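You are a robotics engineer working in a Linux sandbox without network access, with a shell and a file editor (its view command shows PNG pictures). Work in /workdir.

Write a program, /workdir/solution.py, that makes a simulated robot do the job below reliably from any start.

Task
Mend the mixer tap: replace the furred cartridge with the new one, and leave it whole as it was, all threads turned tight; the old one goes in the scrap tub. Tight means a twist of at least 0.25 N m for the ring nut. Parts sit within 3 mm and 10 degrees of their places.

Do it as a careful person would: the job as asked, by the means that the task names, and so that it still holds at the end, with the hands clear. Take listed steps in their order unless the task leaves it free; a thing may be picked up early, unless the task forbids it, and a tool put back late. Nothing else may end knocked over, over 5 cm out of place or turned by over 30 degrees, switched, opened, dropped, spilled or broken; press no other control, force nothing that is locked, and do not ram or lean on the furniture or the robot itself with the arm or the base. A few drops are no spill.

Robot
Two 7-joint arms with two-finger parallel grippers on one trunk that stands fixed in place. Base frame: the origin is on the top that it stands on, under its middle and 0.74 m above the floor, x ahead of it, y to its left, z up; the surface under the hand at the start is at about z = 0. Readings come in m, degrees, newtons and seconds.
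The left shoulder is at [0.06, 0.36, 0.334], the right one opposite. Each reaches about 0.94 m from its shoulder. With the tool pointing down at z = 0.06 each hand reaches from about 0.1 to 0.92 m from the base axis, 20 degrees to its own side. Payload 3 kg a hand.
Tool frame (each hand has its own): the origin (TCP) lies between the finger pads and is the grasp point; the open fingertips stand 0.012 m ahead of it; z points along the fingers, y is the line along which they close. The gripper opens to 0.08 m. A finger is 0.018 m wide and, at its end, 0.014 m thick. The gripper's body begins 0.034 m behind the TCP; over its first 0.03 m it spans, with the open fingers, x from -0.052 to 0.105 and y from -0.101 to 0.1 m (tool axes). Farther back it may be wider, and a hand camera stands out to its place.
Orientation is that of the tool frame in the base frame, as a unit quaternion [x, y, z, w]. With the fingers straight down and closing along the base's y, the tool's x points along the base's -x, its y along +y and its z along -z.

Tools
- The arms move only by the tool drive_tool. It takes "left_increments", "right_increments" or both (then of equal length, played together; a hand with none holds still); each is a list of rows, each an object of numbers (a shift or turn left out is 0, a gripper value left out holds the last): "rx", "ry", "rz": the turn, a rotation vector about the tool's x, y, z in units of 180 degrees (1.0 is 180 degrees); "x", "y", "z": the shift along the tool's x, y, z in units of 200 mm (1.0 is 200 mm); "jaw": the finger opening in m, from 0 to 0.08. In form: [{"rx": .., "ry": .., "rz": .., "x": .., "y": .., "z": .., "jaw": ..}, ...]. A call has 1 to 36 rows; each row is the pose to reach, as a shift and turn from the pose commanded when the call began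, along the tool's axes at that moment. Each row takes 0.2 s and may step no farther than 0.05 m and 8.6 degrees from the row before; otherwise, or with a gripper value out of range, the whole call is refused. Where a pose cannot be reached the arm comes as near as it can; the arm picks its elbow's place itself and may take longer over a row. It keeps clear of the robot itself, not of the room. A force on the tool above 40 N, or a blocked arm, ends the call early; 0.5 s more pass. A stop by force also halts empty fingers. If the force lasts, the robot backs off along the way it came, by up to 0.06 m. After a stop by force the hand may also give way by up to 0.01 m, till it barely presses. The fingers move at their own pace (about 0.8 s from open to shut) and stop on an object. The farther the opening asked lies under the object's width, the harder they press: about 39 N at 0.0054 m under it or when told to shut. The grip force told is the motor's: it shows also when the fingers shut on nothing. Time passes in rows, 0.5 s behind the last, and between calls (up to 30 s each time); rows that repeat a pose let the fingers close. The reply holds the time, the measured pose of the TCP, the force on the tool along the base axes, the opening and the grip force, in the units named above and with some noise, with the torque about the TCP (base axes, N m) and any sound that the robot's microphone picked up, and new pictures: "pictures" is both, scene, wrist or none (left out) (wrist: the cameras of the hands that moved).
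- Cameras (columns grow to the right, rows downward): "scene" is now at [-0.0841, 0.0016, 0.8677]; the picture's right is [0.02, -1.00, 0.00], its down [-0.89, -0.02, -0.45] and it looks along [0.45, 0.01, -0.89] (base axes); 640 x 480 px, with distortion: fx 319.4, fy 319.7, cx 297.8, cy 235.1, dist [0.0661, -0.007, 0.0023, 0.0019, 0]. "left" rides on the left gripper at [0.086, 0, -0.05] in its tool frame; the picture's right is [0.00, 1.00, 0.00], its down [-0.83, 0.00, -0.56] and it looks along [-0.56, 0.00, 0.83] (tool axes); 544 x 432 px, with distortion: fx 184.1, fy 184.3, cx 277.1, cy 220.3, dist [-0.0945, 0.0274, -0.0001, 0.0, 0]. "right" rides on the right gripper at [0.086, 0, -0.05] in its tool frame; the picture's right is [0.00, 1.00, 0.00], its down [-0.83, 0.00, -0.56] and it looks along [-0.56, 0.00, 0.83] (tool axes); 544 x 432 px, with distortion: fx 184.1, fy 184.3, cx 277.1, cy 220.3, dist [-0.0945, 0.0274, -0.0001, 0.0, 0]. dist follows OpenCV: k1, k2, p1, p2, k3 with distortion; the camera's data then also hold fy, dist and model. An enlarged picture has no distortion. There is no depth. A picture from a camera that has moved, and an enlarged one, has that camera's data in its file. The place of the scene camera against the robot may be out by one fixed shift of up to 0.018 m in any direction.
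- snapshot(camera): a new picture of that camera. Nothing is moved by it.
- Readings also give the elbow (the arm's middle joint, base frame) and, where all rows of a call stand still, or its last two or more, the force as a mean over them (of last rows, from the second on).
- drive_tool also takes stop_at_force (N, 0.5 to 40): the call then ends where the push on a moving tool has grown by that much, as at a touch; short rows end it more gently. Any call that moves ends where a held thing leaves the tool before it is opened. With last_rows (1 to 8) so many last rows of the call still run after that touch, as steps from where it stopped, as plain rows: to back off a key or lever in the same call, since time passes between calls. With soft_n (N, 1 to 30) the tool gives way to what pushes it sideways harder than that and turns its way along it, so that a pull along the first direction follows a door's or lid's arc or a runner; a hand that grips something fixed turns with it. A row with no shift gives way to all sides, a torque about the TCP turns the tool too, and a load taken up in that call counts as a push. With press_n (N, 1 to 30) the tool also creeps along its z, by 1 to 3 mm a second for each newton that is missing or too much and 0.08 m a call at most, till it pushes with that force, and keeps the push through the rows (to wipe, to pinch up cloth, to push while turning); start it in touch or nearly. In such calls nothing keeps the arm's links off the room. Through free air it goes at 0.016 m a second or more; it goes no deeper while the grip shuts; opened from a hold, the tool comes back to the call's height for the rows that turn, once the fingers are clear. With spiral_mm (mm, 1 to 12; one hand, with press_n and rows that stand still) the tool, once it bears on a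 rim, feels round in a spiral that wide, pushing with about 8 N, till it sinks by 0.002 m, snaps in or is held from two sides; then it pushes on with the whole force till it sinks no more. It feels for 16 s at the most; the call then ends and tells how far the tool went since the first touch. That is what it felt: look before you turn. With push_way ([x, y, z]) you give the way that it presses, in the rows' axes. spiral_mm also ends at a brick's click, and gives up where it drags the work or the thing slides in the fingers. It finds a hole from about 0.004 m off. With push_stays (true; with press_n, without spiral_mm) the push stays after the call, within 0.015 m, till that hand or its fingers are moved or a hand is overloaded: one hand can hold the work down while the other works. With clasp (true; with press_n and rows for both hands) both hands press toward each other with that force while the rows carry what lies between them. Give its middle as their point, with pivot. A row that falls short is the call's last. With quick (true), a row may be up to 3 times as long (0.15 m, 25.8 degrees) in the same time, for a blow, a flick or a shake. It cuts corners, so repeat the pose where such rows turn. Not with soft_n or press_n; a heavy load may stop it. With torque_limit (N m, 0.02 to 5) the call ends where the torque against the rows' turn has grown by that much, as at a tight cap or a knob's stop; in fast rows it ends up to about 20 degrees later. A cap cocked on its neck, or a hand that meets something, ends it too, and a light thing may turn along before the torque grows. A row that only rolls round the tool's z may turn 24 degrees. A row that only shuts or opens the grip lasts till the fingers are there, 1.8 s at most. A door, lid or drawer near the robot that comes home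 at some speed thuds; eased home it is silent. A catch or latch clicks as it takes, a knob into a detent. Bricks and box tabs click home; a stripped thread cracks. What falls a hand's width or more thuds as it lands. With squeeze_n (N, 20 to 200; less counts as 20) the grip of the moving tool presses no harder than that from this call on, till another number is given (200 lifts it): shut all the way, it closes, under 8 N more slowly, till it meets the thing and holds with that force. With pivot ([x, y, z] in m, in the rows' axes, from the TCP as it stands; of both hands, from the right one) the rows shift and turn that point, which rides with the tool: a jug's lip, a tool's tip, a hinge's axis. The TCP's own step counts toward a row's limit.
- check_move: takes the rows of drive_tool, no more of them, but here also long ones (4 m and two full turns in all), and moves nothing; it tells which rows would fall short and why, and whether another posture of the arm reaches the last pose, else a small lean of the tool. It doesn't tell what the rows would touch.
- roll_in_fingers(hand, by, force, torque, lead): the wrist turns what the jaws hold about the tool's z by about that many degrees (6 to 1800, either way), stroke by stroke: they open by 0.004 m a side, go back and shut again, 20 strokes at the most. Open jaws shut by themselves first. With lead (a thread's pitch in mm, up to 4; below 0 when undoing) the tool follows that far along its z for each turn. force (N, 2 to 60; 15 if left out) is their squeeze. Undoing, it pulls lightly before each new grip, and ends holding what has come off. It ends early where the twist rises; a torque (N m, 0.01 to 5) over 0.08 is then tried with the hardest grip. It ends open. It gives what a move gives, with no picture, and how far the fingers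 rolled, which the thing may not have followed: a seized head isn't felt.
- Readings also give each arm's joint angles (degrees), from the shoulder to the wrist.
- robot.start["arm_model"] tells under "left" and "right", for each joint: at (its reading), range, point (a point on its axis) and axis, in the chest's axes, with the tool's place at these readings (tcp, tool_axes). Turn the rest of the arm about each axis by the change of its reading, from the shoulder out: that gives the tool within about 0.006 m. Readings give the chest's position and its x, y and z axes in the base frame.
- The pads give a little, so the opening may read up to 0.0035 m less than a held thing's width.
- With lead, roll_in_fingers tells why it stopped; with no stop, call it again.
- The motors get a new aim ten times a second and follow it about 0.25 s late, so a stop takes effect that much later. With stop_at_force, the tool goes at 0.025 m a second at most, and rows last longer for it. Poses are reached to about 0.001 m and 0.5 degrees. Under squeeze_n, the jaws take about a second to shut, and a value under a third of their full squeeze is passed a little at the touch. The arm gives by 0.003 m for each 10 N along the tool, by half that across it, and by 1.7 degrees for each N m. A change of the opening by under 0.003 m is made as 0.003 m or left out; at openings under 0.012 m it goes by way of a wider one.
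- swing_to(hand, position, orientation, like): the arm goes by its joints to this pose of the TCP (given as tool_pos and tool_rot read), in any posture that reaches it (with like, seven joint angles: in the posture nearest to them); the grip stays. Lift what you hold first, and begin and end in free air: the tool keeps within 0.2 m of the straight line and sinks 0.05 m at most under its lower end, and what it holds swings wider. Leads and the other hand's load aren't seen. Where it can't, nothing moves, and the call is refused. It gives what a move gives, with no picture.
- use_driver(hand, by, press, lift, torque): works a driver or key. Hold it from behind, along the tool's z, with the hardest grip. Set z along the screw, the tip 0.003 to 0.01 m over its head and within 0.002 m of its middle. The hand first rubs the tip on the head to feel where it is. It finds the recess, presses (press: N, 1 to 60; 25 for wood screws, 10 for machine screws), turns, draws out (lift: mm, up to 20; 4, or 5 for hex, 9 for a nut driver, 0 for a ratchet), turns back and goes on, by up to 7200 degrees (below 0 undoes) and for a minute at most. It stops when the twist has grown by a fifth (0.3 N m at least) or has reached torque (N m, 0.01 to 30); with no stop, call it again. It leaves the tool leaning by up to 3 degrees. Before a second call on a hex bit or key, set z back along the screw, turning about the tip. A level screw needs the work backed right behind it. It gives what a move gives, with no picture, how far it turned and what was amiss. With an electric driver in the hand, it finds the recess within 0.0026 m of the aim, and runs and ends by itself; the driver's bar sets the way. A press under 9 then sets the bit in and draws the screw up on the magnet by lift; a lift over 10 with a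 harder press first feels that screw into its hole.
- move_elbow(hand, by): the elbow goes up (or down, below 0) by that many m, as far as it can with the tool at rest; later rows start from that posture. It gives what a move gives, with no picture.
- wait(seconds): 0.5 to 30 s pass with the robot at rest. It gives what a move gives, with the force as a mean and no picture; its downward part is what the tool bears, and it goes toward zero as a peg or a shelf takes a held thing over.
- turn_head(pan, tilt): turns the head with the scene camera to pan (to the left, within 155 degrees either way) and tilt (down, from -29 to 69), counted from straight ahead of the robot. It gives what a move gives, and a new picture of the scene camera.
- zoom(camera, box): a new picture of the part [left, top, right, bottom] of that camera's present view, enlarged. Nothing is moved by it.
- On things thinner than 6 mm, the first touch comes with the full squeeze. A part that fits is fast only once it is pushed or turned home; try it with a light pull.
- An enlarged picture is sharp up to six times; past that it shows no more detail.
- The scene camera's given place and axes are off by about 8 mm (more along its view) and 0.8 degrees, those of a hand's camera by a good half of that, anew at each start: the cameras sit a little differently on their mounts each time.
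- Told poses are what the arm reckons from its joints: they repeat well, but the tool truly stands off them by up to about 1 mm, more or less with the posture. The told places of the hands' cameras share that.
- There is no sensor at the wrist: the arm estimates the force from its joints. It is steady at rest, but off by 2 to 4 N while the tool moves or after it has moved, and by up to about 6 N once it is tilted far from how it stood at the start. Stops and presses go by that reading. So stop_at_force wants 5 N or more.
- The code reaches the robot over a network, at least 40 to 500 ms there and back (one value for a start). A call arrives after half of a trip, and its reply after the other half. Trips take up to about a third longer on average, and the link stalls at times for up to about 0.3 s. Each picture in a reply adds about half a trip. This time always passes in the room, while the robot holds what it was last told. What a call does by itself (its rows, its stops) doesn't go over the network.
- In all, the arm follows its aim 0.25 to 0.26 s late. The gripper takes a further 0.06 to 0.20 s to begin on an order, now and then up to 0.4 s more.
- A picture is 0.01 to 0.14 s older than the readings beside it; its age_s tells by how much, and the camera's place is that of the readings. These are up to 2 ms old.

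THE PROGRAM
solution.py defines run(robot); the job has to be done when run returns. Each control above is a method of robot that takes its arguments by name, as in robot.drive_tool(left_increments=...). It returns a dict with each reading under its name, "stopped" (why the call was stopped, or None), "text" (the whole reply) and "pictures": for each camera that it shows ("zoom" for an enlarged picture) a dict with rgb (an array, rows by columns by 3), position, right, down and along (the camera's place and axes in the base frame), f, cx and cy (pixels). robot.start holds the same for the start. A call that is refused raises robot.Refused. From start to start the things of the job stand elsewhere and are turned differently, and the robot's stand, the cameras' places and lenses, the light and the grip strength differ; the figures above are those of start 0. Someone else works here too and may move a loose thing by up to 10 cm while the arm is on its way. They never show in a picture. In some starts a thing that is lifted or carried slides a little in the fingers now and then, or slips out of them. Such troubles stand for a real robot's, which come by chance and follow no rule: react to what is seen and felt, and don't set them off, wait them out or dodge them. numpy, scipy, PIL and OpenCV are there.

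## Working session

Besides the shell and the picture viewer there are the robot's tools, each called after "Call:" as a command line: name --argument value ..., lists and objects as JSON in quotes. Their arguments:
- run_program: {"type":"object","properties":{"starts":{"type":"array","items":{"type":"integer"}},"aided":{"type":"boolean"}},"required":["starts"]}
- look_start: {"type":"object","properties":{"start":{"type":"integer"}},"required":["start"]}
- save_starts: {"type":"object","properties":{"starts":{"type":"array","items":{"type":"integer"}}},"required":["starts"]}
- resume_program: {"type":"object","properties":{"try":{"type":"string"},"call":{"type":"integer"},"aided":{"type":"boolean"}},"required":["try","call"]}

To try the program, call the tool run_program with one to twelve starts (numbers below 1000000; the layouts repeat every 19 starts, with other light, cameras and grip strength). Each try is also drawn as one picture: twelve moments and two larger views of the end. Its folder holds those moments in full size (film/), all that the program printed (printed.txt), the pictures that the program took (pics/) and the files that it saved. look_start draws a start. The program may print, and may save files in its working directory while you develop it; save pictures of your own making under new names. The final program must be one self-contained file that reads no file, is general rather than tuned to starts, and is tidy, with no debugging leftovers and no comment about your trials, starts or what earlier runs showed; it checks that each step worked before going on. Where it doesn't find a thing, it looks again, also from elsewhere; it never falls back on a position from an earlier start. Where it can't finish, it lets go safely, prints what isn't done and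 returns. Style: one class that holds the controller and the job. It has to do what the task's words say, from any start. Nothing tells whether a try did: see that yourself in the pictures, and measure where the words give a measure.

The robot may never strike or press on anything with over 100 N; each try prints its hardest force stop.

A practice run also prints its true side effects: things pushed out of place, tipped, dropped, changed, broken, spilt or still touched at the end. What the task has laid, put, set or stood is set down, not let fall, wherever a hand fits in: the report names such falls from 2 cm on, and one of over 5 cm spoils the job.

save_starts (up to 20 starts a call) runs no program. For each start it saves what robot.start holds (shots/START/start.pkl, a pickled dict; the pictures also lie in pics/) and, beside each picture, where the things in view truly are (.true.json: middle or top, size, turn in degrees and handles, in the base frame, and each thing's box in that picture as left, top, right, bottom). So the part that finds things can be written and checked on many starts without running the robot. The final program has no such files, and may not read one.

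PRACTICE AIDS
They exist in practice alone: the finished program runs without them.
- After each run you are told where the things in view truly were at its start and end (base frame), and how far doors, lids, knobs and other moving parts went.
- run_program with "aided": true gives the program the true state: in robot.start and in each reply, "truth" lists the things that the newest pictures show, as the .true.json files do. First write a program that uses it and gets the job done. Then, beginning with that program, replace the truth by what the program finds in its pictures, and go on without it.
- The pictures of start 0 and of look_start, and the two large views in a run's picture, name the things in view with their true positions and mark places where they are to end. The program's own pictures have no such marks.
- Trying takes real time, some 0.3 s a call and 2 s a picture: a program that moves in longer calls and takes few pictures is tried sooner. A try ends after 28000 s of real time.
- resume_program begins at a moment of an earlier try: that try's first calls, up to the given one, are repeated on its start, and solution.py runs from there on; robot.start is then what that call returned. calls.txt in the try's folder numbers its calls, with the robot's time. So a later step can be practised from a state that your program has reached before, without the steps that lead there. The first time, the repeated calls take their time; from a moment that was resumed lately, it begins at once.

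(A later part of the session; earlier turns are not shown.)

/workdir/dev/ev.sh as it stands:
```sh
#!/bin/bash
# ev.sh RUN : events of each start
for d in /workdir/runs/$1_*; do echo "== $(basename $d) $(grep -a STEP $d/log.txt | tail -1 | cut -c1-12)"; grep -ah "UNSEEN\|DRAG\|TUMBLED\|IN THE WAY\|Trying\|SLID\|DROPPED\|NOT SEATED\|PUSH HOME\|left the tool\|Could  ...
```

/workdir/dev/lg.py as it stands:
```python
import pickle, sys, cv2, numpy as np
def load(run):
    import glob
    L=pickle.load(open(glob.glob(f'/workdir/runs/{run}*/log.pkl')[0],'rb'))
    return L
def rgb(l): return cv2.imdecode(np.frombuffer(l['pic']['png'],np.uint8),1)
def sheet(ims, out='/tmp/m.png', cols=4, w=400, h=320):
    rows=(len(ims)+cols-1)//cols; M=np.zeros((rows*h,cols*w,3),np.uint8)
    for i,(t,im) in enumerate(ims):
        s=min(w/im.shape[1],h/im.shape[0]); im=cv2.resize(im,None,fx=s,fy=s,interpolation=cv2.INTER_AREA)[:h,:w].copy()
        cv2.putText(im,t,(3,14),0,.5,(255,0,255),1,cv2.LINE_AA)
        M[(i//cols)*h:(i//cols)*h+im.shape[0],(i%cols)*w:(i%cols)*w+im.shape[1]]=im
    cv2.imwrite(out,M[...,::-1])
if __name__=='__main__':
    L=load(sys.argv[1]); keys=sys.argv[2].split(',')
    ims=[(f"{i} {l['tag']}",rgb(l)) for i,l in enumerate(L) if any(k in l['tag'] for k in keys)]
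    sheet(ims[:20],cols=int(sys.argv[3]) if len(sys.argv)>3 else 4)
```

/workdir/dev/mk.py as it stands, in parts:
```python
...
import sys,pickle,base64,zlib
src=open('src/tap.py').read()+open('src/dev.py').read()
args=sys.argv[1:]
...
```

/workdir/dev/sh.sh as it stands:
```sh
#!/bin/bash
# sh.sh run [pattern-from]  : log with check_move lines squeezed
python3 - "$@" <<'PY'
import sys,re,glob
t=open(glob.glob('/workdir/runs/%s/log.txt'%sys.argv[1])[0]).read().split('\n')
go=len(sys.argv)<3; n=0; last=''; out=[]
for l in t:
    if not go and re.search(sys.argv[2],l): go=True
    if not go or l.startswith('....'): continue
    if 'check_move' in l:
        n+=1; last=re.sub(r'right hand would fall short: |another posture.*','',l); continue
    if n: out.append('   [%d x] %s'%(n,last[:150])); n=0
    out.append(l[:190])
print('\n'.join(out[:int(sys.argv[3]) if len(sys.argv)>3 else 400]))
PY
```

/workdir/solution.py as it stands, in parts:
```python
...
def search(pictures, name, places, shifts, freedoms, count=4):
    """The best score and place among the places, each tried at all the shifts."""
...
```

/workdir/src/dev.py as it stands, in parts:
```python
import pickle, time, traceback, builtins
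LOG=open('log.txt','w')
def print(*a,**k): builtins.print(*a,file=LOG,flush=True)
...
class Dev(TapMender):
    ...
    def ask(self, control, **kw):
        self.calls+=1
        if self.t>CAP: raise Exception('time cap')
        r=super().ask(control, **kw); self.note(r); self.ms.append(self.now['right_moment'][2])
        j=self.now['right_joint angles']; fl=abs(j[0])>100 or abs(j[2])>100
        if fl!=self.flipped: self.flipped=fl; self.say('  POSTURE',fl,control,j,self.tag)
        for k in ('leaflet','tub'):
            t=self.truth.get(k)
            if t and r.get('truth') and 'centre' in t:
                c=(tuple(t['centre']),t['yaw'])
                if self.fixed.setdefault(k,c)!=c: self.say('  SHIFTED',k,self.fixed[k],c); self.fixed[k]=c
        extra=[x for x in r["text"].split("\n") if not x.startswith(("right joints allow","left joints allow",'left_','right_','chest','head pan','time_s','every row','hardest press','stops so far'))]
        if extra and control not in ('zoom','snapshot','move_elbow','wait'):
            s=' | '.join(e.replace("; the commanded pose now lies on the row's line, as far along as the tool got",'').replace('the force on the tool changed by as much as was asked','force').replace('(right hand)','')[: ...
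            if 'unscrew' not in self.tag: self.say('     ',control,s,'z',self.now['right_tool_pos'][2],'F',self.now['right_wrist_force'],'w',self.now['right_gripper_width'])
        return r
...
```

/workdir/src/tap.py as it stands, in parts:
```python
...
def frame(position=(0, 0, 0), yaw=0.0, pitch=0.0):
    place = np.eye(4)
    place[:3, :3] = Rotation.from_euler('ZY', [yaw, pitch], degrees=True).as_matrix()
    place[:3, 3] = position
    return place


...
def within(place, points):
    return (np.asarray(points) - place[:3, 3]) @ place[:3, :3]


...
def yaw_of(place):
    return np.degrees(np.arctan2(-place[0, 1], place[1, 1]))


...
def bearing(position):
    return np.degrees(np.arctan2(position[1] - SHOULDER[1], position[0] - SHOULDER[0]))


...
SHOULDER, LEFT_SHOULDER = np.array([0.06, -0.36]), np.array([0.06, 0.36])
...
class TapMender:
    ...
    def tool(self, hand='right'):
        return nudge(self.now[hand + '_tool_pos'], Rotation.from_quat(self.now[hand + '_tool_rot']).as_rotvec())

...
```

Call:
run_program --starts '[308,306,311,310]' --aided true

```text
start 308: the program ran to its end; ended at 891 s after 637 calls; force stops 0; side effects: none; picture: runs/045_start308/film.png
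truly, at the start (base frame, m): new cartridge middle [0.173, -0.158, 0.04], turned 153.0 degrees; dome cover middle [0.305, 0.05, 0.135], turned -90.0 degrees; mixer handle middle [0.268, 0.05, 0.174], turned -90.0 degrees; scrap tub top [0.318, -0.135, 0.004], turned -79.0 degrees; leaflet middle [0.516, -0.035, 0.133], turned -89.0 degrees
truly, at the end (base frame, m): dome cover middle [0.305, 0.05, 0.135], turned -90.0 degrees; mixer handle middle [0.268, 0.05, 0.174], turned -91.0 degrees; furred cartridge middle [0.309, -0.144, 0.044], turned -49.0 degrees; scrap tub top [0.318, -0.135, 0.004], turned -79.0 degrees; leaflet middle [0.516, -0.035, 0.133], turned -89.0 degrees; scrap tub middle [0.318, -0.135, 0.02], turned -79.0 degrees
The tap is whole again with the new cartridge in it, and the old one is in the tub.

start 306: the program ran to its end; ended at 966 s after 619 calls; force stops 0; side effects: none; picture: runs/045_start306/film.png
truly, at the start (base frame, m): new cartridge middle [0.14, -0.027, 0.04], turned 134.0 degrees; dome cover middle [0.255, 0.2, 0.135], turned -90.0 degrees; mixer handle middle [0.218, 0.2, 0.174], turned -90.0 degrees; scrap tub top [0.18, -0.174, 0.004], turned -57.0 degrees; leaflet middle [0.476, 0.27, 0.133], turned -80.0 degrees
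truly, at the end (base frame, m): new cartridge middle [0.253, 0.2, 0.135], turned -91.0 degrees; dome cover middle [0.255, 0.2, 0.135], turned -89.0 degrees; mixer handle middle [0.218, 0.199, 0.174], turned -89.0 degrees; furred cartridge middle [0.188, -0.148, 0.044], turned -34.0 degrees; scrap tub top [0.18, -0.174, 0.004], turned -57.0 degrees; leaflet middle [0.476, 0.27, 0.133], turned -80.0 degrees
The tap is whole again with the new cartridge in it, and the old one is in the tub.

start 311: the program ran to its end; ended at 1123 s after 673 calls; force stops 0; side effects: none; picture: runs/045_start311/film.png
truly, at the start (base frame, m): new cartridge middle [0.221, 0.084, 0.04], turned 17.0 degrees; dome cover middle [0.355, 0.2, 0.135], turned -90.0 degrees; mixer handle middle [0.318, 0.2, 0.174], turned -90.0 degrees; scrap tub top [0.267, -0.169, 0.004], turned -107.0 degrees
truly, at the end (base frame, m): new cartridge middle [0.354, 0.201, 0.134], turned -92.0 degrees; dome cover middle [0.355, 0.2, 0.135], turned -12.0 degrees; mixer handle middle [0.318, 0.2, 0.174], turned -89.0 degrees; furred cartridge middle [0.274, -0.151, 0.044], turned -47.0 degrees; scrap tub top [0.267, -0.169, 0.004], turned -107.0 degrees; leaflet middle [0.613, 0.213, 0.133], turned -103.0 degrees
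The tap is whole again with the new cartridge in it, and the old one is in the tub.

start 310: the program ran to its end; ended at 906 s after 583 calls; force stops 0; side effects: none; picture: runs/045_start310/film.png
truly, at the start (base frame, m): new cartridge middle [0.112, 0.016, 0.04], turned 35.0 degrees; dome cover middle [0.355, 0.1, 0.135], turned -90.0 degrees; mixer handle middle [0.318, 0.1, 0.174], turned -90.0 degrees; scrap tub top [0.409, -0.103, 0.004], turned -74.0 degrees; leaflet middle [0.638, 0.114, 0.133], turned -91.0 degrees
truly, at the end (base frame, m): dome cover middle [0.355, 0.1, 0.135], turned -92.0 degrees; mixer handle middle [0.318, 0.1, 0.174], turned -89.0 degrees; furred cartridge middle [0.408, -0.101, 0.044], turned -53.0 degrees; scrap tub top [0.409, -0.103, 0.004], turned -74.0 degrees; leaflet middle [0.638, 0.114, 0.133], turned -91.0 degrees; scrap tub middle [0.409, -0.103, 0.02], turned -74.0 degrees
The tap is whole again with the new cartridge in it, and the old one is in the tub.
```

```bash
cd /workdir; cp src/tap_v3.py solution.py; dev/ev.sh 045 200; dev/sh.sh 045_start308 | head -40
```

```text
== 045_start306  963.3 #618 
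== 045_start308  888.1 #636 
 159.5 #134   POSTURE True drive_tool [-48.1, -13.8, 108.9, 140.8, 21.6, 36.8, 44.6] ['pick']
 163.8 #138   POSTURE False drive_tool [-27.3, -6.9, 86.8, 140.4, 10.1, 40.5, 52.8] ['pick']
 172.4 #141   POSTURE True drive_tool [-104.2, -41.2, 105.7, 161.9, 84.3, 39.6, -75.3] ['park', 'set_down']
 188.9 #152   POSTURE False drive_tool [-32.2, -45.5, 89.5, 136.3, 55.2, 59.7, 21.6] ['pick']
 196.7 #159   POSTURE True drive_tool [-53.2, -18.6, 115.1, 140.6, 29.9, 35.0, 38.5] ['pick']
 201.4 #163   POSTURE False drive_tool [-21.0, -10.6, 80.5, 139.9, 15.2, 42.8, 48.7] ['pick']
 223.8 #176   POSTURE True drive_tool [-41.6, -11.1, 101.7, 140.7, 17.6, 38.4, 47.1] ['pick']
 374.6 #262   POSTURE False drive_tool [-30.1, -46.2, 86.2, 136.0, 54.1, 62.1, 21.9] ['pick']
 383.0 #269   POSTURE True drive_tool [-49.7, -17.5, 111.2, 140.5, 28.0, 36.3, 39.8] ['pick']
 387.5 #273   POSTURE False drive_tool [-24.7, -10.7, 84.3, 140.0, 15.7, 42.2, 48.2] ['pick']
 391.7 #278   SLID 1.5 [-5.1  0.2 -1.9] [-0.1 -7.4 -0.7]
 394.4 #284   SLID 1.0 [-0.1  0.1 -0. ] [ 0.  -0.1 -0.9]
 397.1 #290   SLID 1.0 [-0. -0.  0.] [ 0. -0.  0.]
 433.1 #324   SLID 1.2 [-0.6  0.   0.1] [ 1.3 -1.  -2.3]
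 771.6 #538   POSTURE True drive_tool [149.0, 44.2, -91.1, 137.0, 54.2, 58.7, 21.8] ['insert']
 847.1 #602   POSTURE False drive_tool [67.0, -18.9, -60.6, 161.5, -32.0, 32.2, -26.1] ['pick', 'inspect']
== 045_start310  903.3 #582 
 173.2 #130   POSTURE True drive_tool [-55.4, -27.9, 110.3, 125.1, 35.0, 50.1, 33.6] ['pick']
 383.8 #251   SLID 0.9 [-0.  -0.1  1. ] [ 0.  -0.3 -0. ]
 446.7 #295   POSTURE False drive_tool [28.6, 18.1, 43.1, 154.9, -47.1, 16.9, -9.0] ['pick']
== 045_start311 1119.7 #672 
 207.8 #141       drive_tool heard: thud | stopped in row 12 : the held thing left the tool; the commanded pose is now the measured one z 0.1503 F [1.5, 2.9, 0.4] w 0.0
Trying again: the dome slipped out of the fingers.
 272.2 #185   SLID 0.5 [ 0.3 -0.  -0.6] [-0.  -1.1 -0. ]
 613.0 #379   SLID 0.8 [-0.2  0.1  0.2] [ 0.  -0.3  3.6]
Trying again: the nut is no longer where it was.
   0.0 #0 STEP survey
   6.1 #3 STEP calibrate
  34.9 #35   tap [0.3052 0.0495 0.    ] yaw -0.61 mount [ 2.7 -1.   3.4] [ 0.26 -0.09  0.42] leaflet [ 0.5252 -0.0345] 0 tub [ 0.3212 -0.1335] True
  34.9 #35 STEP take_stock
  38.5 #41   sift new cartridge [[0.38, 0.05], [0.415, 0.15]] [0.05 0.08] -> []
  46.1 #47   sift new cartridge [[0.28, 0.0], [0.37, 0.055]] [0.11 0.1 ] -> []
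  54.8 #55   sift new cartridge [[0.415, 0.15], [0.415, 0.005]] [0.06 0.09] -> []
  64.0 #63   sift new cartridge [[0.415, 0.04], [0.415, -0.005]] [0.09 0.06] -> []
  71.3 #70   sift new cartridge [[0.415, 0.14], [0.415, 0.025], [0.42, -0.005]] [0.05 0.06 0.06] -> []
  78.9 #75   sift new cartridge [[0.17, -0.16], [0.415, 0.13], [0.38, 0.055], [0.415, -0.005]] [0.81] -> [([0.171, -0.162, 0.0], 0)]
  88.2 #83   inspect new cartridge [ 0.171  -0.1615  0.    ] [0.77 0.68] q 0.68 at [ 0.1719 -0.1593  0.    ] yaw -115.6 tilt 0.0 | err [-0.6 -0.2 -0.5] yaw 1 tilt 0
  88.2 #83 STEP take_off handle
  88.2 #83   options handle 102 [[15.5, 0.07, 0.0, 0.0, 0.0], [20.5, 0.07, -15.0, 0.0, 0.0], [20.5, 0.07, 15.0, 0.0, 0.0]]
  88.2 #84   grasp handle [0.07 0.   0.   0.  ] [ 0.3052  0.0495  0.231  -0.6128 -0.    ]
  95.0 #87   look handle q 0.69 at [0.305  0.0496 0.156 ] yaw -1.0 tilt 0.0 | err [0.5 0.2 0. ] yaw -1 tilt 0
 102.6 #93   hold handle q 0.68 seen-grasp [ 0.6 -0.4 -0.1] pitch 0.4  err [0.7 0.1 0. ] yaw -1 tilt 0
 104.2 #94       drive_tool heard: pop z 0.1872 F [-2.0, -0.5, -2.0] w 0.0459
 112.0 #100   hold handle q 0.65 seen-grasp [ 0.3 -0.4 -0. ] pitch 0.1  err [ 0.8  0.5 -0.3] yaw -1 tilt 0
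 116.8 #102       drive_tool stopped in row 8 : force z 0.0194 F [-2.3, -1.8, -1.5] w 0.0459
 116.8 #102   descend True over -0.2 side [-1.  -0.6] [ 0.37   -0.35    0.0196 29.427  -0.2292]
 119.9 #105   look handle q 0.78 at [ 0.3693 -0.3509  0.    ] yaw 29.2 tilt 0.0 | err [ 0.4  0.3 -0. ] yaw -1 tilt 0
 119.9 #105 STEP take_off adapter
 119.9 #105   options adapter 24 [[8.0, 0.039, 0.0, 0.0, 0.0], [38.0, 0.039, 90.0, 0.0, 0.0], [45.5, 0.039, 0.0, 15.0, 0.0]]
 119.9 #106   grasp adapter [0.0389 0.     0.     0.    ] [ 0.3052  0.0495  0.219  -0.6128 -0.    ]
 125.2 #109   look adapter q 0.70 at [0.3046 0.0498 0.163 ] yaw -0.0 tilt 0.0 | err [-0.4 -0.2  0. ] yaw -0 tilt 0
 132.5 #116   hold adapter q 0.75 seen-grasp [-0.8 -0.3  1. ] pitch 0.4  err [ 0.2 -0.6 -0. ] yaw -1 tilt 0
 142.6 #123   hold adapter q 0.81 seen-grasp [-1.7 -0.2  1.4] pitch 0.3  err [-0.5 -0.2  0.3] yaw 0 tilt 0
 147.5 #125       drive_tool stopped in row 9 : force z 0.0156 F [-2.4, -1.0, -0.4] w 0.0146
 147.5 #125   descend True over 0.1 side [-1.4 -0.8] [ 0.43   -0.41    0.0155 -0.8021 -0.2292]
 150.4 #128   look adapter q 0.82 at [ 0.4282 -0.4109  0.    ] yaw -1.3 tilt 0.0 | err [-0.8  0.1  0. ] yaw -0 tilt 0
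 150.4 #128 STEP take_off ring
 150.4 #128   options ring 152 [[5.0, 0.048, 0.0, 0.0, 0.0], [10.0, 0.048, -15.0, 0.0, 0.0], [10.0, 0.048, 15.0, 0.0, 0.0]]
 150.4 #129   grasp ring [0.0484 0.     0.     0.    ] [ 0.3052  0.0495  0.206  -0.6128 -0.    ]
 156.3 #132   look ring q 0.71 at [0.3046 0.0493 0.153 ] yaw -0.6 tilt 0.0 | err [-0.4 -0.7  0. ] yaw -1 tilt 0
 159.5 #134   POSTURE True drive_tool [-48.1, -13.8, 108.9, 140.8, 21.6, 36.8, 44.6] ['pick']
 160.9 #136   hold ring q 0.63 seen-grasp [ 0.8 -0.2  0.6] pitch 0.2  err [ 0.2 -0.7  0. ] yaw -1 tilt 0
 163.8 #138   POSTURE False drive_tool [-27.3, -6.9, 86.8, 140.4, 10.1, 40.5, 52.8] ['pick']
 172.4 #141   POSTURE True drive_tool [-104.2, -41.2, 105.7, 161.9, 84.3, 39.6, -75.3] ['park', 'set_down']
 175.7 #145   hold ring q 0.81 seen-grasp [ 0.7 -0.2  0.6] pitch 0.4  err [ 0.3  0.6 -0.2] yaw -1 tilt 1
 180.3 #147       drive_tool stopped in row 8 : force z 0.0122 F [-0.7, -1.5, 1.3] w 0.0239
```

```bash
cd /workdir; grep -a "blocked" runs/0[2-4]*/log.txt runs/0[34]*/printed.txt 2>/dev/null | cut -c1-230; echo; for d in runs/03[6-9]* runs/04*; do [ -f $d/log.txt ] && echo "$(basename $d) $(grep -ac 'POSTURE True' $d/log.txt)"; done | awk '$2>0' | tr '\n' ';'; echo; ls -d runs/03[6-9]* runs/04* | wc -l; grep -rn "swing_to" src/*.py | head
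```

```text
runs/036_start10/log.txt: 578.7 #383       drive_tool the right wrist leant on something, up to 599 N | stopped in row 11 : the arm was blocked (hand on something outside); the commanded pose is now the measured one z 0.0528 F [-0
runs/036_start10/log.txt:Trying again: the arm was stopped on its way: stopped in row 11 (right hand): the arm was blocked (hand on something outside); the commanded pose is now the measured one.
runs/036_start10/log.txt: 581.7 #386       drive_tool the right wrist leant on something, up to 51 N | stopped in row 5 : the arm was blocked (hand on something outside); the commanded pose is now the measured one z 0.0607 F [1.0,
runs/036_start10/log.txt:Trying again: the arm was stopped on its way: stopped in row 5 (right hand): the arm was blocked (hand on something outside); the commanded pose is now the measured one.
runs/036_start10/log.txt: 584.2 #389       drive_tool the right wrist leant on something, up to 54 N | stopped in row 5 : the arm was blocked (hand on something outside); the commanded pose is now the measured one z 0.062 F [-0.7,
runs/036_start10/log.txt:Trying again: the arm was stopped on its way: stopped in row 5 (right hand): the arm was blocked (hand on something outside); the commanded pose is now the measured one.
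runs/036_start10/log.txt: 585.9 #392       drive_tool the right wrist leant on something, up to 41 N | stopped in row 3 : the arm was blocked (hand on something outside); the commanded pose is now the measured one z 0.0617 F [-1.4
runs/036_start10/log.txt:Trying again: the arm was stopped on its way: stopped in row 3 (right hand): the arm was blocked (hand on something outside); the commanded pose is now the measured one.
runs/036_start10/log.txt: 587.7 #395       drive_tool the right wrist leant on something, up to 34 N | stopped in row 3 : the arm was blocked (hand on something outside); the commanded pose is now the measured one z 0.0619 F [-0.9
runs/036_start10/log.txt:Trying again: the arm was stopped on its way: stopped in row 3 (right hand): the arm was blocked (hand on something outside); the commanded pose is now the measured one.
runs/036_start10/log.txt: 589.4 #398       drive_tool the right wrist leant on something, up to 36 N | stopped in row 3 : the arm was blocked (hand on something outside); the commanded pose is now the measured one z 0.0624 F [-1.3
runs/036_start10/log.txt: 590.5 #399       drive_tool the right wrist leant on something, up to 59 N | stopped in row 3 : the arm was blocked (hand on something outside); the commanded pose is now the measured one z 0.061 F [-0.8,
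runs/036_start10/log.txt: 591.5 #400       drive_tool the right wrist leant on something, up to 41 N | stopped in row 2 : the arm was blocked (hand on something outside); the commanded pose is now the measured one z 0.0609 F [-0.6
runs/036_start10/log.txt:Could not take off the ring: the arm was stopped on its way: stopped in row 3 (right hand): the arm was blocked (hand on something outside); the commanded pose is now the measured one. Not done: take off t
runs/036_start4/log.txt: 520.2 #414       drive_tool the right wrist leant on something, up to 257 N | stopped in row 16 : the arm was blocked (hand on something outside); the commanded pose is now the measured one z 0.0772 F [-1.
runs/036_start4/log.txt:Trying again: the arm was stopped on its way: stopped in row 16 (right hand): the arm was blocked (hand on something outside); the commanded pose is now the measured one.
runs/036_start4/log.txt: 522.9 #417       drive_tool the right wrist leant on something, up to 23 N | stopped in row 2 : the arm was blocked (hand on something outside); the commanded pose is now the measured one z 0.0774 F [-1.2,
runs/036_start4/log.txt:Trying again: the arm was stopped on its way: stopped in row 2 (right hand): the arm was blocked (hand on something outside); the commanded pose is now the measured one.
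runs/036_start4/log.txt: 525.5 #420       drive_tool the right wrist leant on something, up to 26 N | stopped in row 2 : the arm was blocked (hand on something outside); the commanded pose is now the measured one z 0.0772 F [-1.5,
runs/036_start4/log.txt:Trying again: the arm was stopped on its way: stopped in row 2 (right hand): the arm was blocked (hand on something outside); the commanded pose is now the measured one.
runs/036_start4/log.txt: 528.2 #423       drive_tool the right wrist leant on something, up to 38 N | stopped in row 2 : the arm was blocked (hand on something outside); the commanded pose is now the measured one z 0.0772 F [0.3, 
runs/036_start4/log.txt:Trying again: the arm was stopped on its way: stopped in row 2 (right hand): the arm was blocked (hand on something outside); the commanded pose is now the measured one.
runs/036_start4/log.txt: 531.0 #426       drive_tool the right wrist leant on something, up to 32 N | stopped in row 2 : the arm was blocked (hand on something outside); the commanded pose is now the measured one z 0.0771 F [-1.7,
runs/036_start4/log.txt:Trying again: the arm was stopped on its way: stopped in row 2 (right hand): the arm was blocked (hand on something outside); the commanded pose is now the measured one.
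runs/036_start4/log.txt: 533.6 #429       drive_tool the right wrist leant on something, up to 31 N | stopped in row 2 : the arm was blocked (hand on something outside); the commanded pose is now the measured one z 0.077 F [-1.4, 
runs/036_start4/log.txt: 534.9 #430       drive_tool the right wrist leant on something, up to 42 N | stopped in row 3 : the arm was blocked (hand on something outside); the commanded pose is now the measured one z 0.0754 F [-0.8,
runs/036_start4/log.txt: 536.0 #431       drive_tool the right wrist leant on something, up to 31 N | stopped in row 3 : the arm was blocked; the commanded pose is now the measured one z 0.0724 F [-1.1, 0.5, 0.5] w 0.0545
runs/036_start4/log.txt: 537.2 #432       drive_tool the right wrist leant on something, up to 45 N | stopped in row 3 : the arm was blocked (hand on something outside); the commanded pose is now the measured one z 0.0722 F [-1.2,
runs/036_start4/log.txt:Could not take off the dome: the arm was stopped on its way: stopped in row 2 (right hand): the arm was blocked (hand on something outside); the commanded pose is now the measured one. Not done: take off th
runs/036_start7/log.txt: 805.5 #525       drive_tool the right wrist leant on something, up to 226 N | stopped in row 11 : the arm was blocked (hand on something outside); the commanded pose is now the measured one z 0.0776 F [1.8
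runs/036_start7/log.txt:Trying again: the arm was stopped on its way: stopped in row 11 (right hand): the arm was blocked (hand on something outside); the commanded pose is now the measured one.
runs/036_start7/log.txt: 808.4 #528       drive_tool the right wrist leant on something, up to 39 N | stopped in row 3 : the arm was blocked (hand on something outside); the commanded pose is now the measured one z 0.0755 F [4.1, 
runs/036_start7/log.txt:Trying again: the arm was stopped on its way: stopped in row 3 (right hand): the arm was blocked (hand on something outside); the commanded pose is now the measured one.
runs/036_start7/log.txt: 811.6 #531       drive_tool the right wrist leant on something, up to 153 N | stopped in row 3 : the arm was blocked (hand on something outside); the commanded pose is now the measured one z 0.0798 F [1.4,
runs/036_start7/log.txt:Trying again: the arm was stopped on its way: stopped in row 3 (right hand): the arm was blocked (hand on something outside); the commanded pose is now the measured one.
runs/036_start7/log.txt: 814.9 #534       drive_tool the right wrist leant on something, up to 162 N | stopped in row 3 : the arm was blocked (hand on something outside); the commanded pose is now the measured one z 0.0783 F [2.1,
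runs/036_start7/log.txt:Trying again: the arm was stopped on its way: stopped in row 3 (right hand): the arm was blocked (hand on something outside); the commanded pose is now the measured one.
runs/036_start7/log.txt: 818.2 #537       drive_tool the right wrist leant on something, up to 136 N | stopped in row 3 : the arm was blocked (hand on something outside); the commanded pose is now the measured one z 0.0789 F [1.4,
runs/036_start7/log.txt:Trying again: the arm was stopped on its way: stopped in row 3 (right hand): the arm was blocked (hand on something outside); the commanded pose is now the measured one.
runs/036_start7/log.txt: 821.0 #540       drive_tool the right wrist leant on something, up to 124 N | stopped in row 3 : the arm was blocked (hand on something outside); the commanded pose is now the measured one z 0.0791 F [1.7,
runs/036_start7/log.txt: 823.0 #541       drive_tool the right wrist leant on something, up to 45 N | stopped in row 3 : the arm was blocked (hand on something outside); the commanded pose is now the measured one z 0.079 F [1.8, 1
runs/036_start7/log.txt:Could not fit the dome: the arm was stopped on its way: stopped in row 3 (right hand): the arm was blocked (hand on something outside); the commanded pose is now the measured one. Not done: fit the dome, fi
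runs/040_start213/log.txt: 198.4 #141       drive_tool stopped in row 18 : the arm was blocked (arm near the robot's body); the commanded pose is now the measured one z 0.0627 F [0.5, 2.8, -0.3] w 0.0239
runs/040_start213/log.txt:Trying again: the arm was stopped on its way: stopped in row 18 (right hand): the arm was blocked (arm near the robot's body); the commanded pose is now the measured one.
runs/036_start10/printed.txt:Could not take off the ring: the arm was stopped on its way: stopped in row 3 (right hand): the arm was blocked (hand on something outside); the commanded pose is now the measured one. Not done: take 
runs/036_start4/printed.txt:Could not take off the dome: the arm was stopped on its way: stopped in row 2 (right hand): the arm was blocked (hand on something outside); the commanded pose is now the measured one. Not done: take 
runs/036_start7/printed.txt:Could not fit the dome: the arm was stopped on its way: stopped in row 3 (right hand): the arm was blocked (hand on something outside); the commanded pose is now the measured one. Not done: fit the do
runs/044_start308/printed.txt:Trying again: the arm was stopped on its way: stopped in row 18 (right hand): the arm was blocked (arm near the robot's body); the commanded pose is now the measured one.

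036_start8 3;037_start11 2;037_start12 2;037_start13 2;037_start6 1;039_start202 3;040_start210 6;040_start213 3;040_start214 2;040_start216 1;040_start217 3;040_start218 1;040_start220 6;041_start210 8;041_start213 4;041_start218 2;042_start211 2;042_start213 17;042_start222 2;042_start224 2;042_start225 4;042_start226 2;042_start227 12;042_start229 3;042_start230 6;043_start222 1;045_start308 6;045_start310 1;
79
```

```bash
cd /workdir; sed -n 84,150p runs/044_start308/calls.txt | awk '{printf "%s:%s:%s  ", $1,$2,$4}'; echo; ls runs/044_start308/pics | head -5; ls runs/044_start308/film
```

```text
84:92.8:drive_tool  85:93.8:drive_tool  86:93.8:zoom  87:94.8:drive_tool  88:95.7:drive_tool  89:98.5:drive_tool  90:100.4:drive_tool  91:100.4:zoom  92:102.0:drive_tool  93:103.1:drive_tool  94:103.2:snapshot  95:104.3:check_move  96:108.8:drive_tool  97:109.8:drive_tool  98:109.8:zoom  99:112.3:drive_tool  100:114.8:drive_tool  101:116.1:drive_tool  102:117.9:drive_tool  103:117.9:zoom  104:118.2:check_move  105:122.2:drive_tool  106:123.1:drive_tool  107:123.2:zoom  108:124.1:drive_tool  109:125.0:drive_tool  110:126.0:drive_tool  111:127.0:drive_tool  112:129.1:drive_tool  113:130.1:drive_tool  114:131.4:drive_tool  115:131.5:zoom  116:133.0:drive_tool  117:133.9:drive_tool  118:134.0:snapshot  119:135.7:check_move  120:140.6:drive_tool  121:141.6:drive_tool  122:141.6:zoom  123:143.9:drive_tool  124:146.5:drive_tool  125:147.8:drive_tool  126:149.4:drive_tool  127:149.4:zoom  128:149.8:check_move  129:154.4:drive_tool  130:155.5:move_elbow  131:156.2:drive_tool  132:157.2:drive_tool  133:157.2:zoom  134:158.2:drive_tool  135:159.1:drive_tool  136:160.1:drive_tool  137:161.1:drive_tool  138:163.2:drive_tool  139:164.2:drive_tool  140:165.1:drive_tool  141:166.1:drive_tool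  142:167.4:drive_tool  143:167.5:zoom  144:169.0:drive_tool  145:170.1:drive_tool  146:170.2:snapshot  147:172.0:check_move  148:176.4:drive_tool  149:177.8:drive_tool  150:177.9:snapshot  
000_left.json
000_left.png
000_right.json
000_right.png
000_scene.json
00_0s.png
01_32s.png
02_70s.png
03_116s.png
04_167s.png
05_233s.png
06_328s.png
07_456s.png
08_600s.png
09_741s.png
10_866s.png
11_973s.png
```

```bash
cd /workdir; python - <<'E'
s=open('src/dev.py').read()
s=s.replace("""        j=self.now['right_joint angles']; fl=""","""        if control in ('drive_tool','move_elbow','swing_to'): builtins.print(self.calls,control[:5],self.now['right_joint angles'],self.now['right_tool_pos'],round(yaw_of(self.tool())),'elbow',within(frame([*SHOULDER,0],bearing(self.now['right_tool_pos'])),self.now['right_elbow']).round(2),'/'.join(self.tag),file=JOINTS,flush=True)
        j=self.now['right_joint angles']; fl=""")
s=s.replace("LOG=open('log.txt','w')","LOG=open('log.txt','w'); JOINTS=open('joints.txt','w')")
open('src/dev.py','w').write(s)
E
cat > src/x7.py <<'E'
CAP=420
E
python dev/mk.py src/x7.py
```

```text
(no output)
```

Call:
run_program --starts '[308]' --aided true

```text
start 308: the program ran to its end; ended at 387 s after 267 calls; force stops 0; side effects: none; picture: runs/046_start308/film.png
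truly, at the start (base frame, m): new cartridge middle [0.173, -0.158, 0.04], turned 153.0 degrees; dome cover middle [0.305, 0.05, 0.135], turned -90.0 degrees; mixer handle middle [0.268, 0.05, 0.174], turned -90.0 degrees; scrap tub top [0.318, -0.135, 0.004], turned -79.0 degrees; leaflet middle [0.516, -0.035, 0.133], turned -89.0 degrees
truly, at the end (base frame, m): new cartridge middle [0.173, -0.158, 0.04], turned 153.0 degrees; hot stop ring middle [0.371, -0.439, 0.005], turned -90.0 degrees; stem adapter middle [0.446, -0.41, 0.008], turned -90.0 degrees; ring nut middle [0.305, 0.05, 0.139], turned 46.0 degrees; mixer handle middle [0.338, -0.369, 0.018], turned -60.0 degrees; furred cartridge middle [0.303, 0.05, 0.135], turned -90.0 degrees; scrap tub top [0.318, -0.135, 0.004], turned -79.0 degrees; leaflet middle [0.516, -0.035, 0.133], turned -89.0 degrees; scrap tub middle [0.318, -0.135, 0.02], turned -79.0 degrees
Could not take off the nut: there is no place to set the nut down. Not done: take off the nut, scrap the old cartridge, fit the new cartridge, fit the nut, fit the dome, fit the ring, fit the adapter,
```

```bash
cd /workdir; cp src/tap_v3.py solution.py; python - <<'E'
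import re,glob
last=None
for l in open(sorted(glob.glob('/workdir/runs/*_start308/joints.txt'))[-1]):
    j=eval(re.search(r'\[.*?\]',l).group())
    if last is None or max(abs(a-b) for a,b in zip(j,last))>6 or 'move_' in l: print(l.rstrip()[:170]); last=j
E
```

```text
1 drive [2.1, -14.4, 0.3, 120.6, -0.2, 73.8, 2.4] [0.5404, -0.3406, 0.4254] 0 elbow [ 0.   -0.    0.66]
2 drive [-3.0, -20.2, -7.6, 126.8, -2.6, 73.2, -9.4] [0.4999, -0.4501, 0.42] 0 elbow [-0.03 -0.02  0.66]
5 drive [22.3, 6.6, 29.1, 110.5, 12.4, 77.2, 46.1] [0.3635, 0.0816, 0.3289] 1 elbow [ 0.11 -0.03  0.64] calibrate
9 drive [26.2, -16.6, 32.9, 140.4, 11.3, 54.1, 46.9] [0.2845, 0.0297, 0.2906] 4 elbow [0.01 0.05 0.66] calibrate
13 drive [23.2, -6.2, 35.7, 139.3, 5.1, 45.8, 55.7] [0.3047, 0.0472, 0.2401] 0 elbow [0.05 0.02 0.65] calibrate
17 drive [20.2, 1.7, 33.3, 133.1, -1.2, 45.5, 54.7] [0.3637, 0.0499, 0.2302] 0 elbow [ 0.09 -0.    0.65] calibrate
21 drive [24.2, -2.9, 35.2, 139.6, 2.5, 42.8, -32.2] [0.3045, 0.0517, 0.2205] 90 elbow [0.07 0.01 0.65] calibrate
25 drive [26.1, 5.7, 36.6, 129.1, -4.8, 46.6, -23.7] [0.3057, 0.1094, 0.2298] 90 elbow [ 0.11 -0.02  0.64] calibrate
29 drive [23.1, -3.5, 36.1, 140.1, 2.8, 42.3, -122.2] [0.305, 0.0495, 0.2208] 179 elbow [0.07 0.01 0.65] calibrate
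33 drive [23.8, -9.1, 34.9, 136.9, 6.7, 50.8, -125.1] [0.3049, 0.0494, 0.2697] 179 elbow [0.04 0.03 0.66] calibrate
37 drive [38.6, 18.0, 42.5, 103.1, -35.9, 61.7, -91.5] [0.2563, 0.2553, 0.3267] -173 elbow [ 0.16 -0.04  0.62]
43 drive [27.4, -31.1, 16.8, 154.6, -4.6, 39.0, -140.3] [0.3761, -0.0845, 0.3261] -173 elbow [-0.09  0.05  0.64]
49 drive [28.6, -20.6, 43.2, 138.8, -6.7, 49.5, -106.6] [0.2366, 0.0811, 0.3265] -179 elbow [-0.01  0.08  0.65]
50 move_ [40.7, -17.5, 31.6, 138.7, -13.0, 50.2, -102.0] [0.2367, 0.0812, 0.3268] -178 elbow [-0.01  0.05  0.66]
57 drive [30.5, -47.5, 21.6, 159.0, -3.2, 71.5, -74.3] [0.2699, -0.1637, 0.3256] 120 elbow [-0.17  0.07  0.6 ]
63 drive [27.8, 8.7, 43.7, 119.3, -21.6, 70.3, -36.8] [0.2764, 0.1069, 0.2626] 119 elbow [ 0.12 -0.02  0.64]
70 drive [29.6, 9.0, 44.9, 109.5, -20.7, 79.4, -39.8] [0.269, 0.1357, 0.3259] 121 elbow [ 0.12 -0.02  0.64]
75 drive [39.3, -31.3, 36.5, 170.8, 29.8, 39.3, -42.8] [0.173, -0.0767, 0.1783] 90 elbow [-0.07  0.09  0.64] inspect
76 move_ [68.7, -26.9, -0.6, 172.0, 0.0, 35.2, -22.4] [0.173, -0.0764, 0.1782] 90 elbow [-0.07 -0.    0.65] inspect
81 drive [61.3, -14.9, -7.7, 164.9, -3.5, 30.0, -34.0] [0.2629, -0.0748, 0.1615] 91 elbow [-0.   -0.01  0.66] inspect
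85 drive [51.8, -3.8, 7.4, 139.2, 0.9, 44.6, 59.2] [0.3043, 0.0503, 0.2316] -1 elbow [0.06 0.   0.66] pick
91 drive [51.3, 2.7, 7.6, 141.3, -0.3, 36.0, 59.6] [0.3058, 0.0495, 0.1767] 0 elbow [ 0.1  -0.    0.65] pick
100 drive [18.6, 3.7, -14.0, 170.5, 9.1, 5.9, -33.8] [0.371, -0.3502, 0.0639] 29 elbow [0.1  0.01 0.64] park/set_down
103 drive [4.8, 14.8, 4.2, 167.1, 26.9, -2.2, -47.7] [0.3711, -0.349, 0.0254] 30 elbow [0.16 0.01 0.62] park/set_down
106 drive [25.8, 0.6, -23.3, 171.0, 2.0, 8.4, -29.3] [0.3715, -0.3496, 0.0747] 30 elbow [0.09 0.   0.65] park/set_down
109 drive [46.4, -2.7, 12.9, 139.8, 0.5, 42.9, 59.5] [0.3044, 0.0496, 0.2205] -1 elbow [0.07 0.   0.65] pick
116 drive [46.1, 2.4, 13.0, 141.4, -1.2, 36.2, 60.5] [0.3051, 0.0494, 0.1787] -1 elbow [ 0.09 -0.    0.65] pick
123 drive [10.5, 12.6, -14.0, 156.7, 16.7, 11.2, -19.1] [0.4461, -0.4096, 0.0578] 0 elbow [0.15 0.03 0.62] park/set_down
126 drive [3.2, 20.6, -5.3, 154.3, 23.3, 5.3, -24.5] [0.446, -0.4094, 0.0198] 0 elbow [0.19 0.03 0.6 ] park/set_down
129 drive [10.0, 12.9, -13.4, 156.6, 17.1, 10.9, -19.5] [0.4459, -0.4093, 0.0563] 0 elbow [0.15 0.03 0.62] park/set_down
132 drive [42.8, -1.2, 16.4, 140.6, 0.4, 40.4, 59.6] [0.3045, 0.0495, 0.207] -1 elbow [0.08 0.   0.65] pick
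139 drive [42.6, 4.1, 16.3, 141.8, -2.1, 34.0, 61.2] [0.3057, 0.0491, 0.1661] -1 elbow [ 0.1  -0.01  0.64] pick
149 drive [-11.6, 6.2, -1.8, 168.6, 4.2, 5.2, -16.8] [0.3706, -0.4399, 0.0574] -1 elbow [0.12 0.   0.64] park/set_down
152 drive [-15.1, 17.3, 3.5, 166.1, 11.4, -3.9, -22.5] [0.3708, -0.4393, 0.0168] -1 elbow [0.17 0.   0.61] park/set_down
155 drive [-8.9, 7.6, -2.8, 168.5, 9.8, 3.6, -20.9] [0.3709, -0.4392, 0.0526] -1 elbow [0.12 0.01 0.64] park/set_down
158 drive [65.6, -0.3, -6.4, 140.8, -0.3, 39.5, 60.1] [0.3045, 0.0497, 0.2] -1 elbow [ 0.08 -0.    0.65] pick
165 drive [64.9, 7.2, -5.6, 142.0, 1.3, 30.6, 58.9] [0.3052, 0.0502, 0.1433] -1 elbow [0.12 0.   0.64] pick
172 drive [64.2, -2.1, -5.2, 140.3, -0.4, 41.5, 60.1] [0.3055, 0.0488, 0.2143] -1 elbow [ 0.07 -0.    0.65] pick
175 drive [25.6, 18.7, -32.6, 146.3, 30.8, 20.4, -34.0] [0.4916, -0.4543, 0.0685] -1 elbow [0.16 0.07 0.61] park/set_down
178 drive [18.5, 25.3, -23.7, 143.8, 39.4, 16.2, -40.6] [0.4916, -0.454, 0.0291] -1 elbow [0.19 0.08 0.59] park/set_down
181 drive [25.8, 17.6, -33.0, 146.8, 28.8, 20.6, -32.5] [0.491, -0.4541, 0.0731] -1 elbow [0.15 0.06 0.61] park/set_down
184 drive [66.5, -0.3, -7.3, 140.8, -0.3, 39.4, 60.2] [0.3046, 0.0501, 0.1996] -1 elbow [ 0.08 -0.    0.65] pick
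191 drive [65.8, 7.4, -6.5, 142.0, 1.5, 30.5, 58.8] [0.3055, 0.0501, 0.142] -1 elbow [0.12 0.   0.64] pick
195 drive [61.2, 7.3, -2.1, 142.1, 0.7, 30.4, 19.2] [0.3051, 0.0494, 0.1415] 39 elbow [0.12 0.   0.64] pick/unscrew
197 drive [46.2, 7.6, 12.5, 141.7, -3.2, 31.1, -113.1] [0.3056, 0.0499, 0.142] 174 elbow [ 0.12 -0.01  0.64] pick/unscrew
201 drive [55.4, 7.1, 3.5, 142.2, -0.7, 30.3, 20.5] [0.3051, 0.0498, 0.1426] 39 elbow [ 0.12 -0.    0.64] pick/unscrew
203 drive [47.0, 7.5, 11.8, 141.7, -3.0, 31.1, -113.3] [0.3054, 0.0502, 0.1427] 174 elbow [ 0.12 -0.01  0.64] pick/unscrew
207 drive [55.9, 7.2, 3.1, 142.2, -0.7, 30.2, 20.5] [0.3052, 0.0502, 0.1426] 39 elbow [ 0.12 -0.    0.64] pick/unscrew
209 drive [46.2, 7.4, 12.6, 141.8, -3.3, 31.0, -113.0] [0.3051, 0.0502, 0.1431] 174 elbow [ 0.12 -0.01  0.64] pick/unscrew
213 drive [55.1, 7.0, 3.9, 142.2, -1.0, 30.4, 20.5] [0.3053, 0.0495, 0.1436] 39 elbow [ 0.12 -0.    0.64] pick/unscrew
215 drive [40.9, 7.4, 17.8, 141.8, -4.2, 31.3, -112.4] [0.3052, 0.0497, 0.1441] 174 elbow [ 0.12 -0.01  0.64] pick/unscrew
219 drive [50.6, 7.1, 8.3, 142.0, -1.9, 30.7, 21.3] [0.3052, 0.0498, 0.1441] 39 elbow [ 0.12 -0.01  0.64] pick/unscrew
221 drive [36.7, 7.6, 21.8, 141.8, -5.2, 31.3, -111.6] [0.305, 0.0499, 0.1446] 174 elbow [ 0.12 -0.02  0.64] pick/unscrew
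225 drive [47.0, 7.1, 11.8, 142.1, -2.5, 30.7, 21.8] [0.305, 0.0498, 0.1445] 39 elbow [ 0.12 -0.01  0.64] pick/unscrew
227 drive [33.2, 7.8, 25.3, 141.7, -6.4, 31.4, -110.8] [0.3053, 0.0498, 0.1449] 174 elbow [ 0.12 -0.02  0.64] pick/unscrew
231 drive [44.1, 7.1, 14.6, 142.0, -3.9, 30.9, 22.7] [0.3055, 0.0495, 0.1451] 39 elbow [ 0.12 -0.01  0.64] pick/unscrew
233 drive [30.3, 7.8, 28.1, 141.8, -7.1, 31.5, -110.0] [0.3051, 0.0499, 0.1458] 174 elbow [ 0.12 -0.02  0.64] pick/unscrew
237 drive [41.8, 7.1, 16.9, 142.0, -4.4, 31.0, 23.0] [0.3051, 0.0496, 0.1456] 39 elbow [ 0.12 -0.01  0.64] pick/unscrew
239 drive [28.0, 7.9, 30.3, 141.8, -7.9, 31.5, -109.5] [0.3055, 0.0498, 0.1461] 174 elbow [ 0.12 -0.02  0.64] pick/unscrew
243 drive [39.7, 7.1, 18.9, 142.1, -4.3, 31.1, 23.1] [0.3047, 0.0496, 0.1459] 39 elbow [ 0.12 -0.01  0.64] pick/unscrew
245 drive [26.1, 8.0, 32.2, 141.8, -8.4, 31.5, -109.0] [0.3054, 0.0496, 0.1467] 174 elbow [ 0.12 -0.02  0.64] pick/unscrew
249 drive [25.3, -1.1, 33.9, 140.7, 0.7, 40.1, -115.4] [0.3043, 0.0494, 0.2043] 174 elbow [0.08 0.   0.65] pick
263 drive [25.9, 8.1, 32.3, 141.8, -8.6, 31.5, -108.8] [0.3056, 0.0497, 0.1462] 174 elbow [ 0.12 -0.03  0.64]
266 drive [25.1, 1.6, 34.0, 141.3, -1.7, 37.2, -113.6] [0.3044, 0.0495, 0.1865] 174 elbow [ 0.09 -0.    0.65]
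267 drive [25.4, -6.6, 33.6, 138.8, 4.8, 46.6, -118.5] [0.3051, 0.049, 0.2468] 174 elbow [0.05 0.02 0.66]
```

```bash
cd /workdir; dev/sh.sh 046_start308 "STEP take_off nut" 60; cat dev/q.py | head -50; ls dev
```

```text
 222.8 #182 STEP take_off nut
 222.8 #182   options nut 152 [[7.25, 0.073, 0.0, 0.0, 0.0], [12.25, 0.072, -15.0, 0.0, 0.0], [12.25, 0.072, 15.0, 0.0, 0.0]]
 222.8 #183   grasp nut [0.0726 0.     0.     0.    ] [ 0.3051  0.0496  0.1818 -0.7867 -0.    ]
 229.4 #186   look nut q 0.68 at [0.3053 0.05   0.1268] yaw -0.8 tilt 0.0 | err [0.3 0.  0. ] yaw -1 tilt 0
 348.2 #247   hold nut q 0.66 seen-grasp [-0.5 -0.1 -0.6] pitch 0.4  err [ 0.6 -0.5 -0.1] yaw 38 tilt 0
Trying again: there is no place to set the nut down.
Trying again: there is no place to set the nut down.
Trying again: there is no place to set the nut down.
Trying again: there is no place to set the nut down.
Trying again: there is no place to set the nut down.
Trying again: there is no place to set the nut down.
Trying again: there is no place to set the nut down.
Trying again: there is no place to set the nut down.
Trying again: there is no place to set the nut down.
Trying again: there is no place to set the nut down.
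Trying again: there is no place to set the nut down.
Trying again: there is no place to set the nut down.
 382.4 #263       drive_tool stopped in row 22 : force z 0.1462 F [-1.3, -0.3, -0.2] w 0.0477
 383.4 #264       drive_tool stopped in row 2 : force z 0.1462 F [-1.6, -0.6, -0.2] w 0.0477
 383.4 #264   descend False over 134.2 side [1.3 0.3] [  0.3043   0.0494   0.012  174.0409   0.2228]
Could not take off the nut: there is no place to set the nut down. Not done: take off the nut, scrap the old cartridge, fit the new cartridge, fit the nut, fit the dome, fit the ring, fit th
real 394 s cpu 62 s

import sys,pickle,glob
sys.path.insert(0,'/workdir/dev')
exec(open('/workdir/src/tap.py').read())
from lg import sheet
np.set_printoptions(precision=4, suppress=True, linewidth=200)
OFF = {'handle':(-.0365,0,.018),'new cartridge':(-.0013,0,.0395),'old cartridge':(-.0013,0,.0395)}
def load(run): return pickle.load(open(glob.glob(f'/workdir/runs/{run}/log.pkl' if 'start' in run else f'/workdir/runs/{run}*/log.pkl')[0],'rb'))
def pic(l): return dict({k:l[k] for k in ('camera','focal','middle','dist','table','tool')},tap=l['where']['tap'],rgb=cv2.imdecode(np.frombuffer(l['png'],np.uint8),1))
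def true(l,name):
    t=l['truth'][name]
    return frame(t['centre'], t['yaw']+90)@frame(-np.array(OFF.get(name,(0,0,PARTS[name]['height']/2))))
def draw(p,name,place,col=(0,255,0),im=None):
    im=p['rgb'].copy() if im is None else im
    for u in contours(p,name,place)[1]: cv2.circle(im,tuple(int(x) for x in (u*16).round()),16,col,-1,cv2.LINE_AA,4)
    return im
if __name__=='__main__':
    L=load(sys.argv[1]); a,b=int(sys.argv[2]),int(sys.argv[3]); ims=[]
    for l in L:
        if a<=l['call']<=b:
            p=pic(l); im=p['rgb'].copy()
            if len(sys.argv)>4:
                for n,P in l['where'].items():
                    if n in PARTS and n in sys.argv[4]: draw(p,n,P,im=im)
                if l['held'] and l['grasp'] is not None: draw(p,l['held'],l['tool']@l['grasp'],(255,255,0),im)
            ims.append(('#%d %s'%(l['call'],l['tag']),im))
    n=len(ims); print(n,'pictures'); 
    if n<=4: sheet(ims,cols=2,w=640,h=510)
    elif n<=9: sheet(ims,cols=3,w=500,h=400)
    else: sheet(ims[:20])
cal.py
e1.py
e10.py
e11.py
e12.py
e13.py
e2.py
e3.py
e4.py
e5.py
e6.py
e7.py
e8.py
e9.py
ev.sh
f1.py
f2.py
f3.py
f4.py
f5.py
fall.py
flip.py
g1.py
g2.py
lg.py
map.py
meas.py
mk.py
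mk.sh
mont.py
mounts.pkl
mounts2.pkl
n1.py
n2.py
n3.py
n4.py
p1.py
p2.py
p3.py
p3b.py
p4.py
p5.py
pk.py
plib.py
q.py
r1.py
s1.py
sh.sh
sv.py
sv2.py
t1.py
t2.py
t3.py
t4.py
t5.py
tri.py
xlib.py
```

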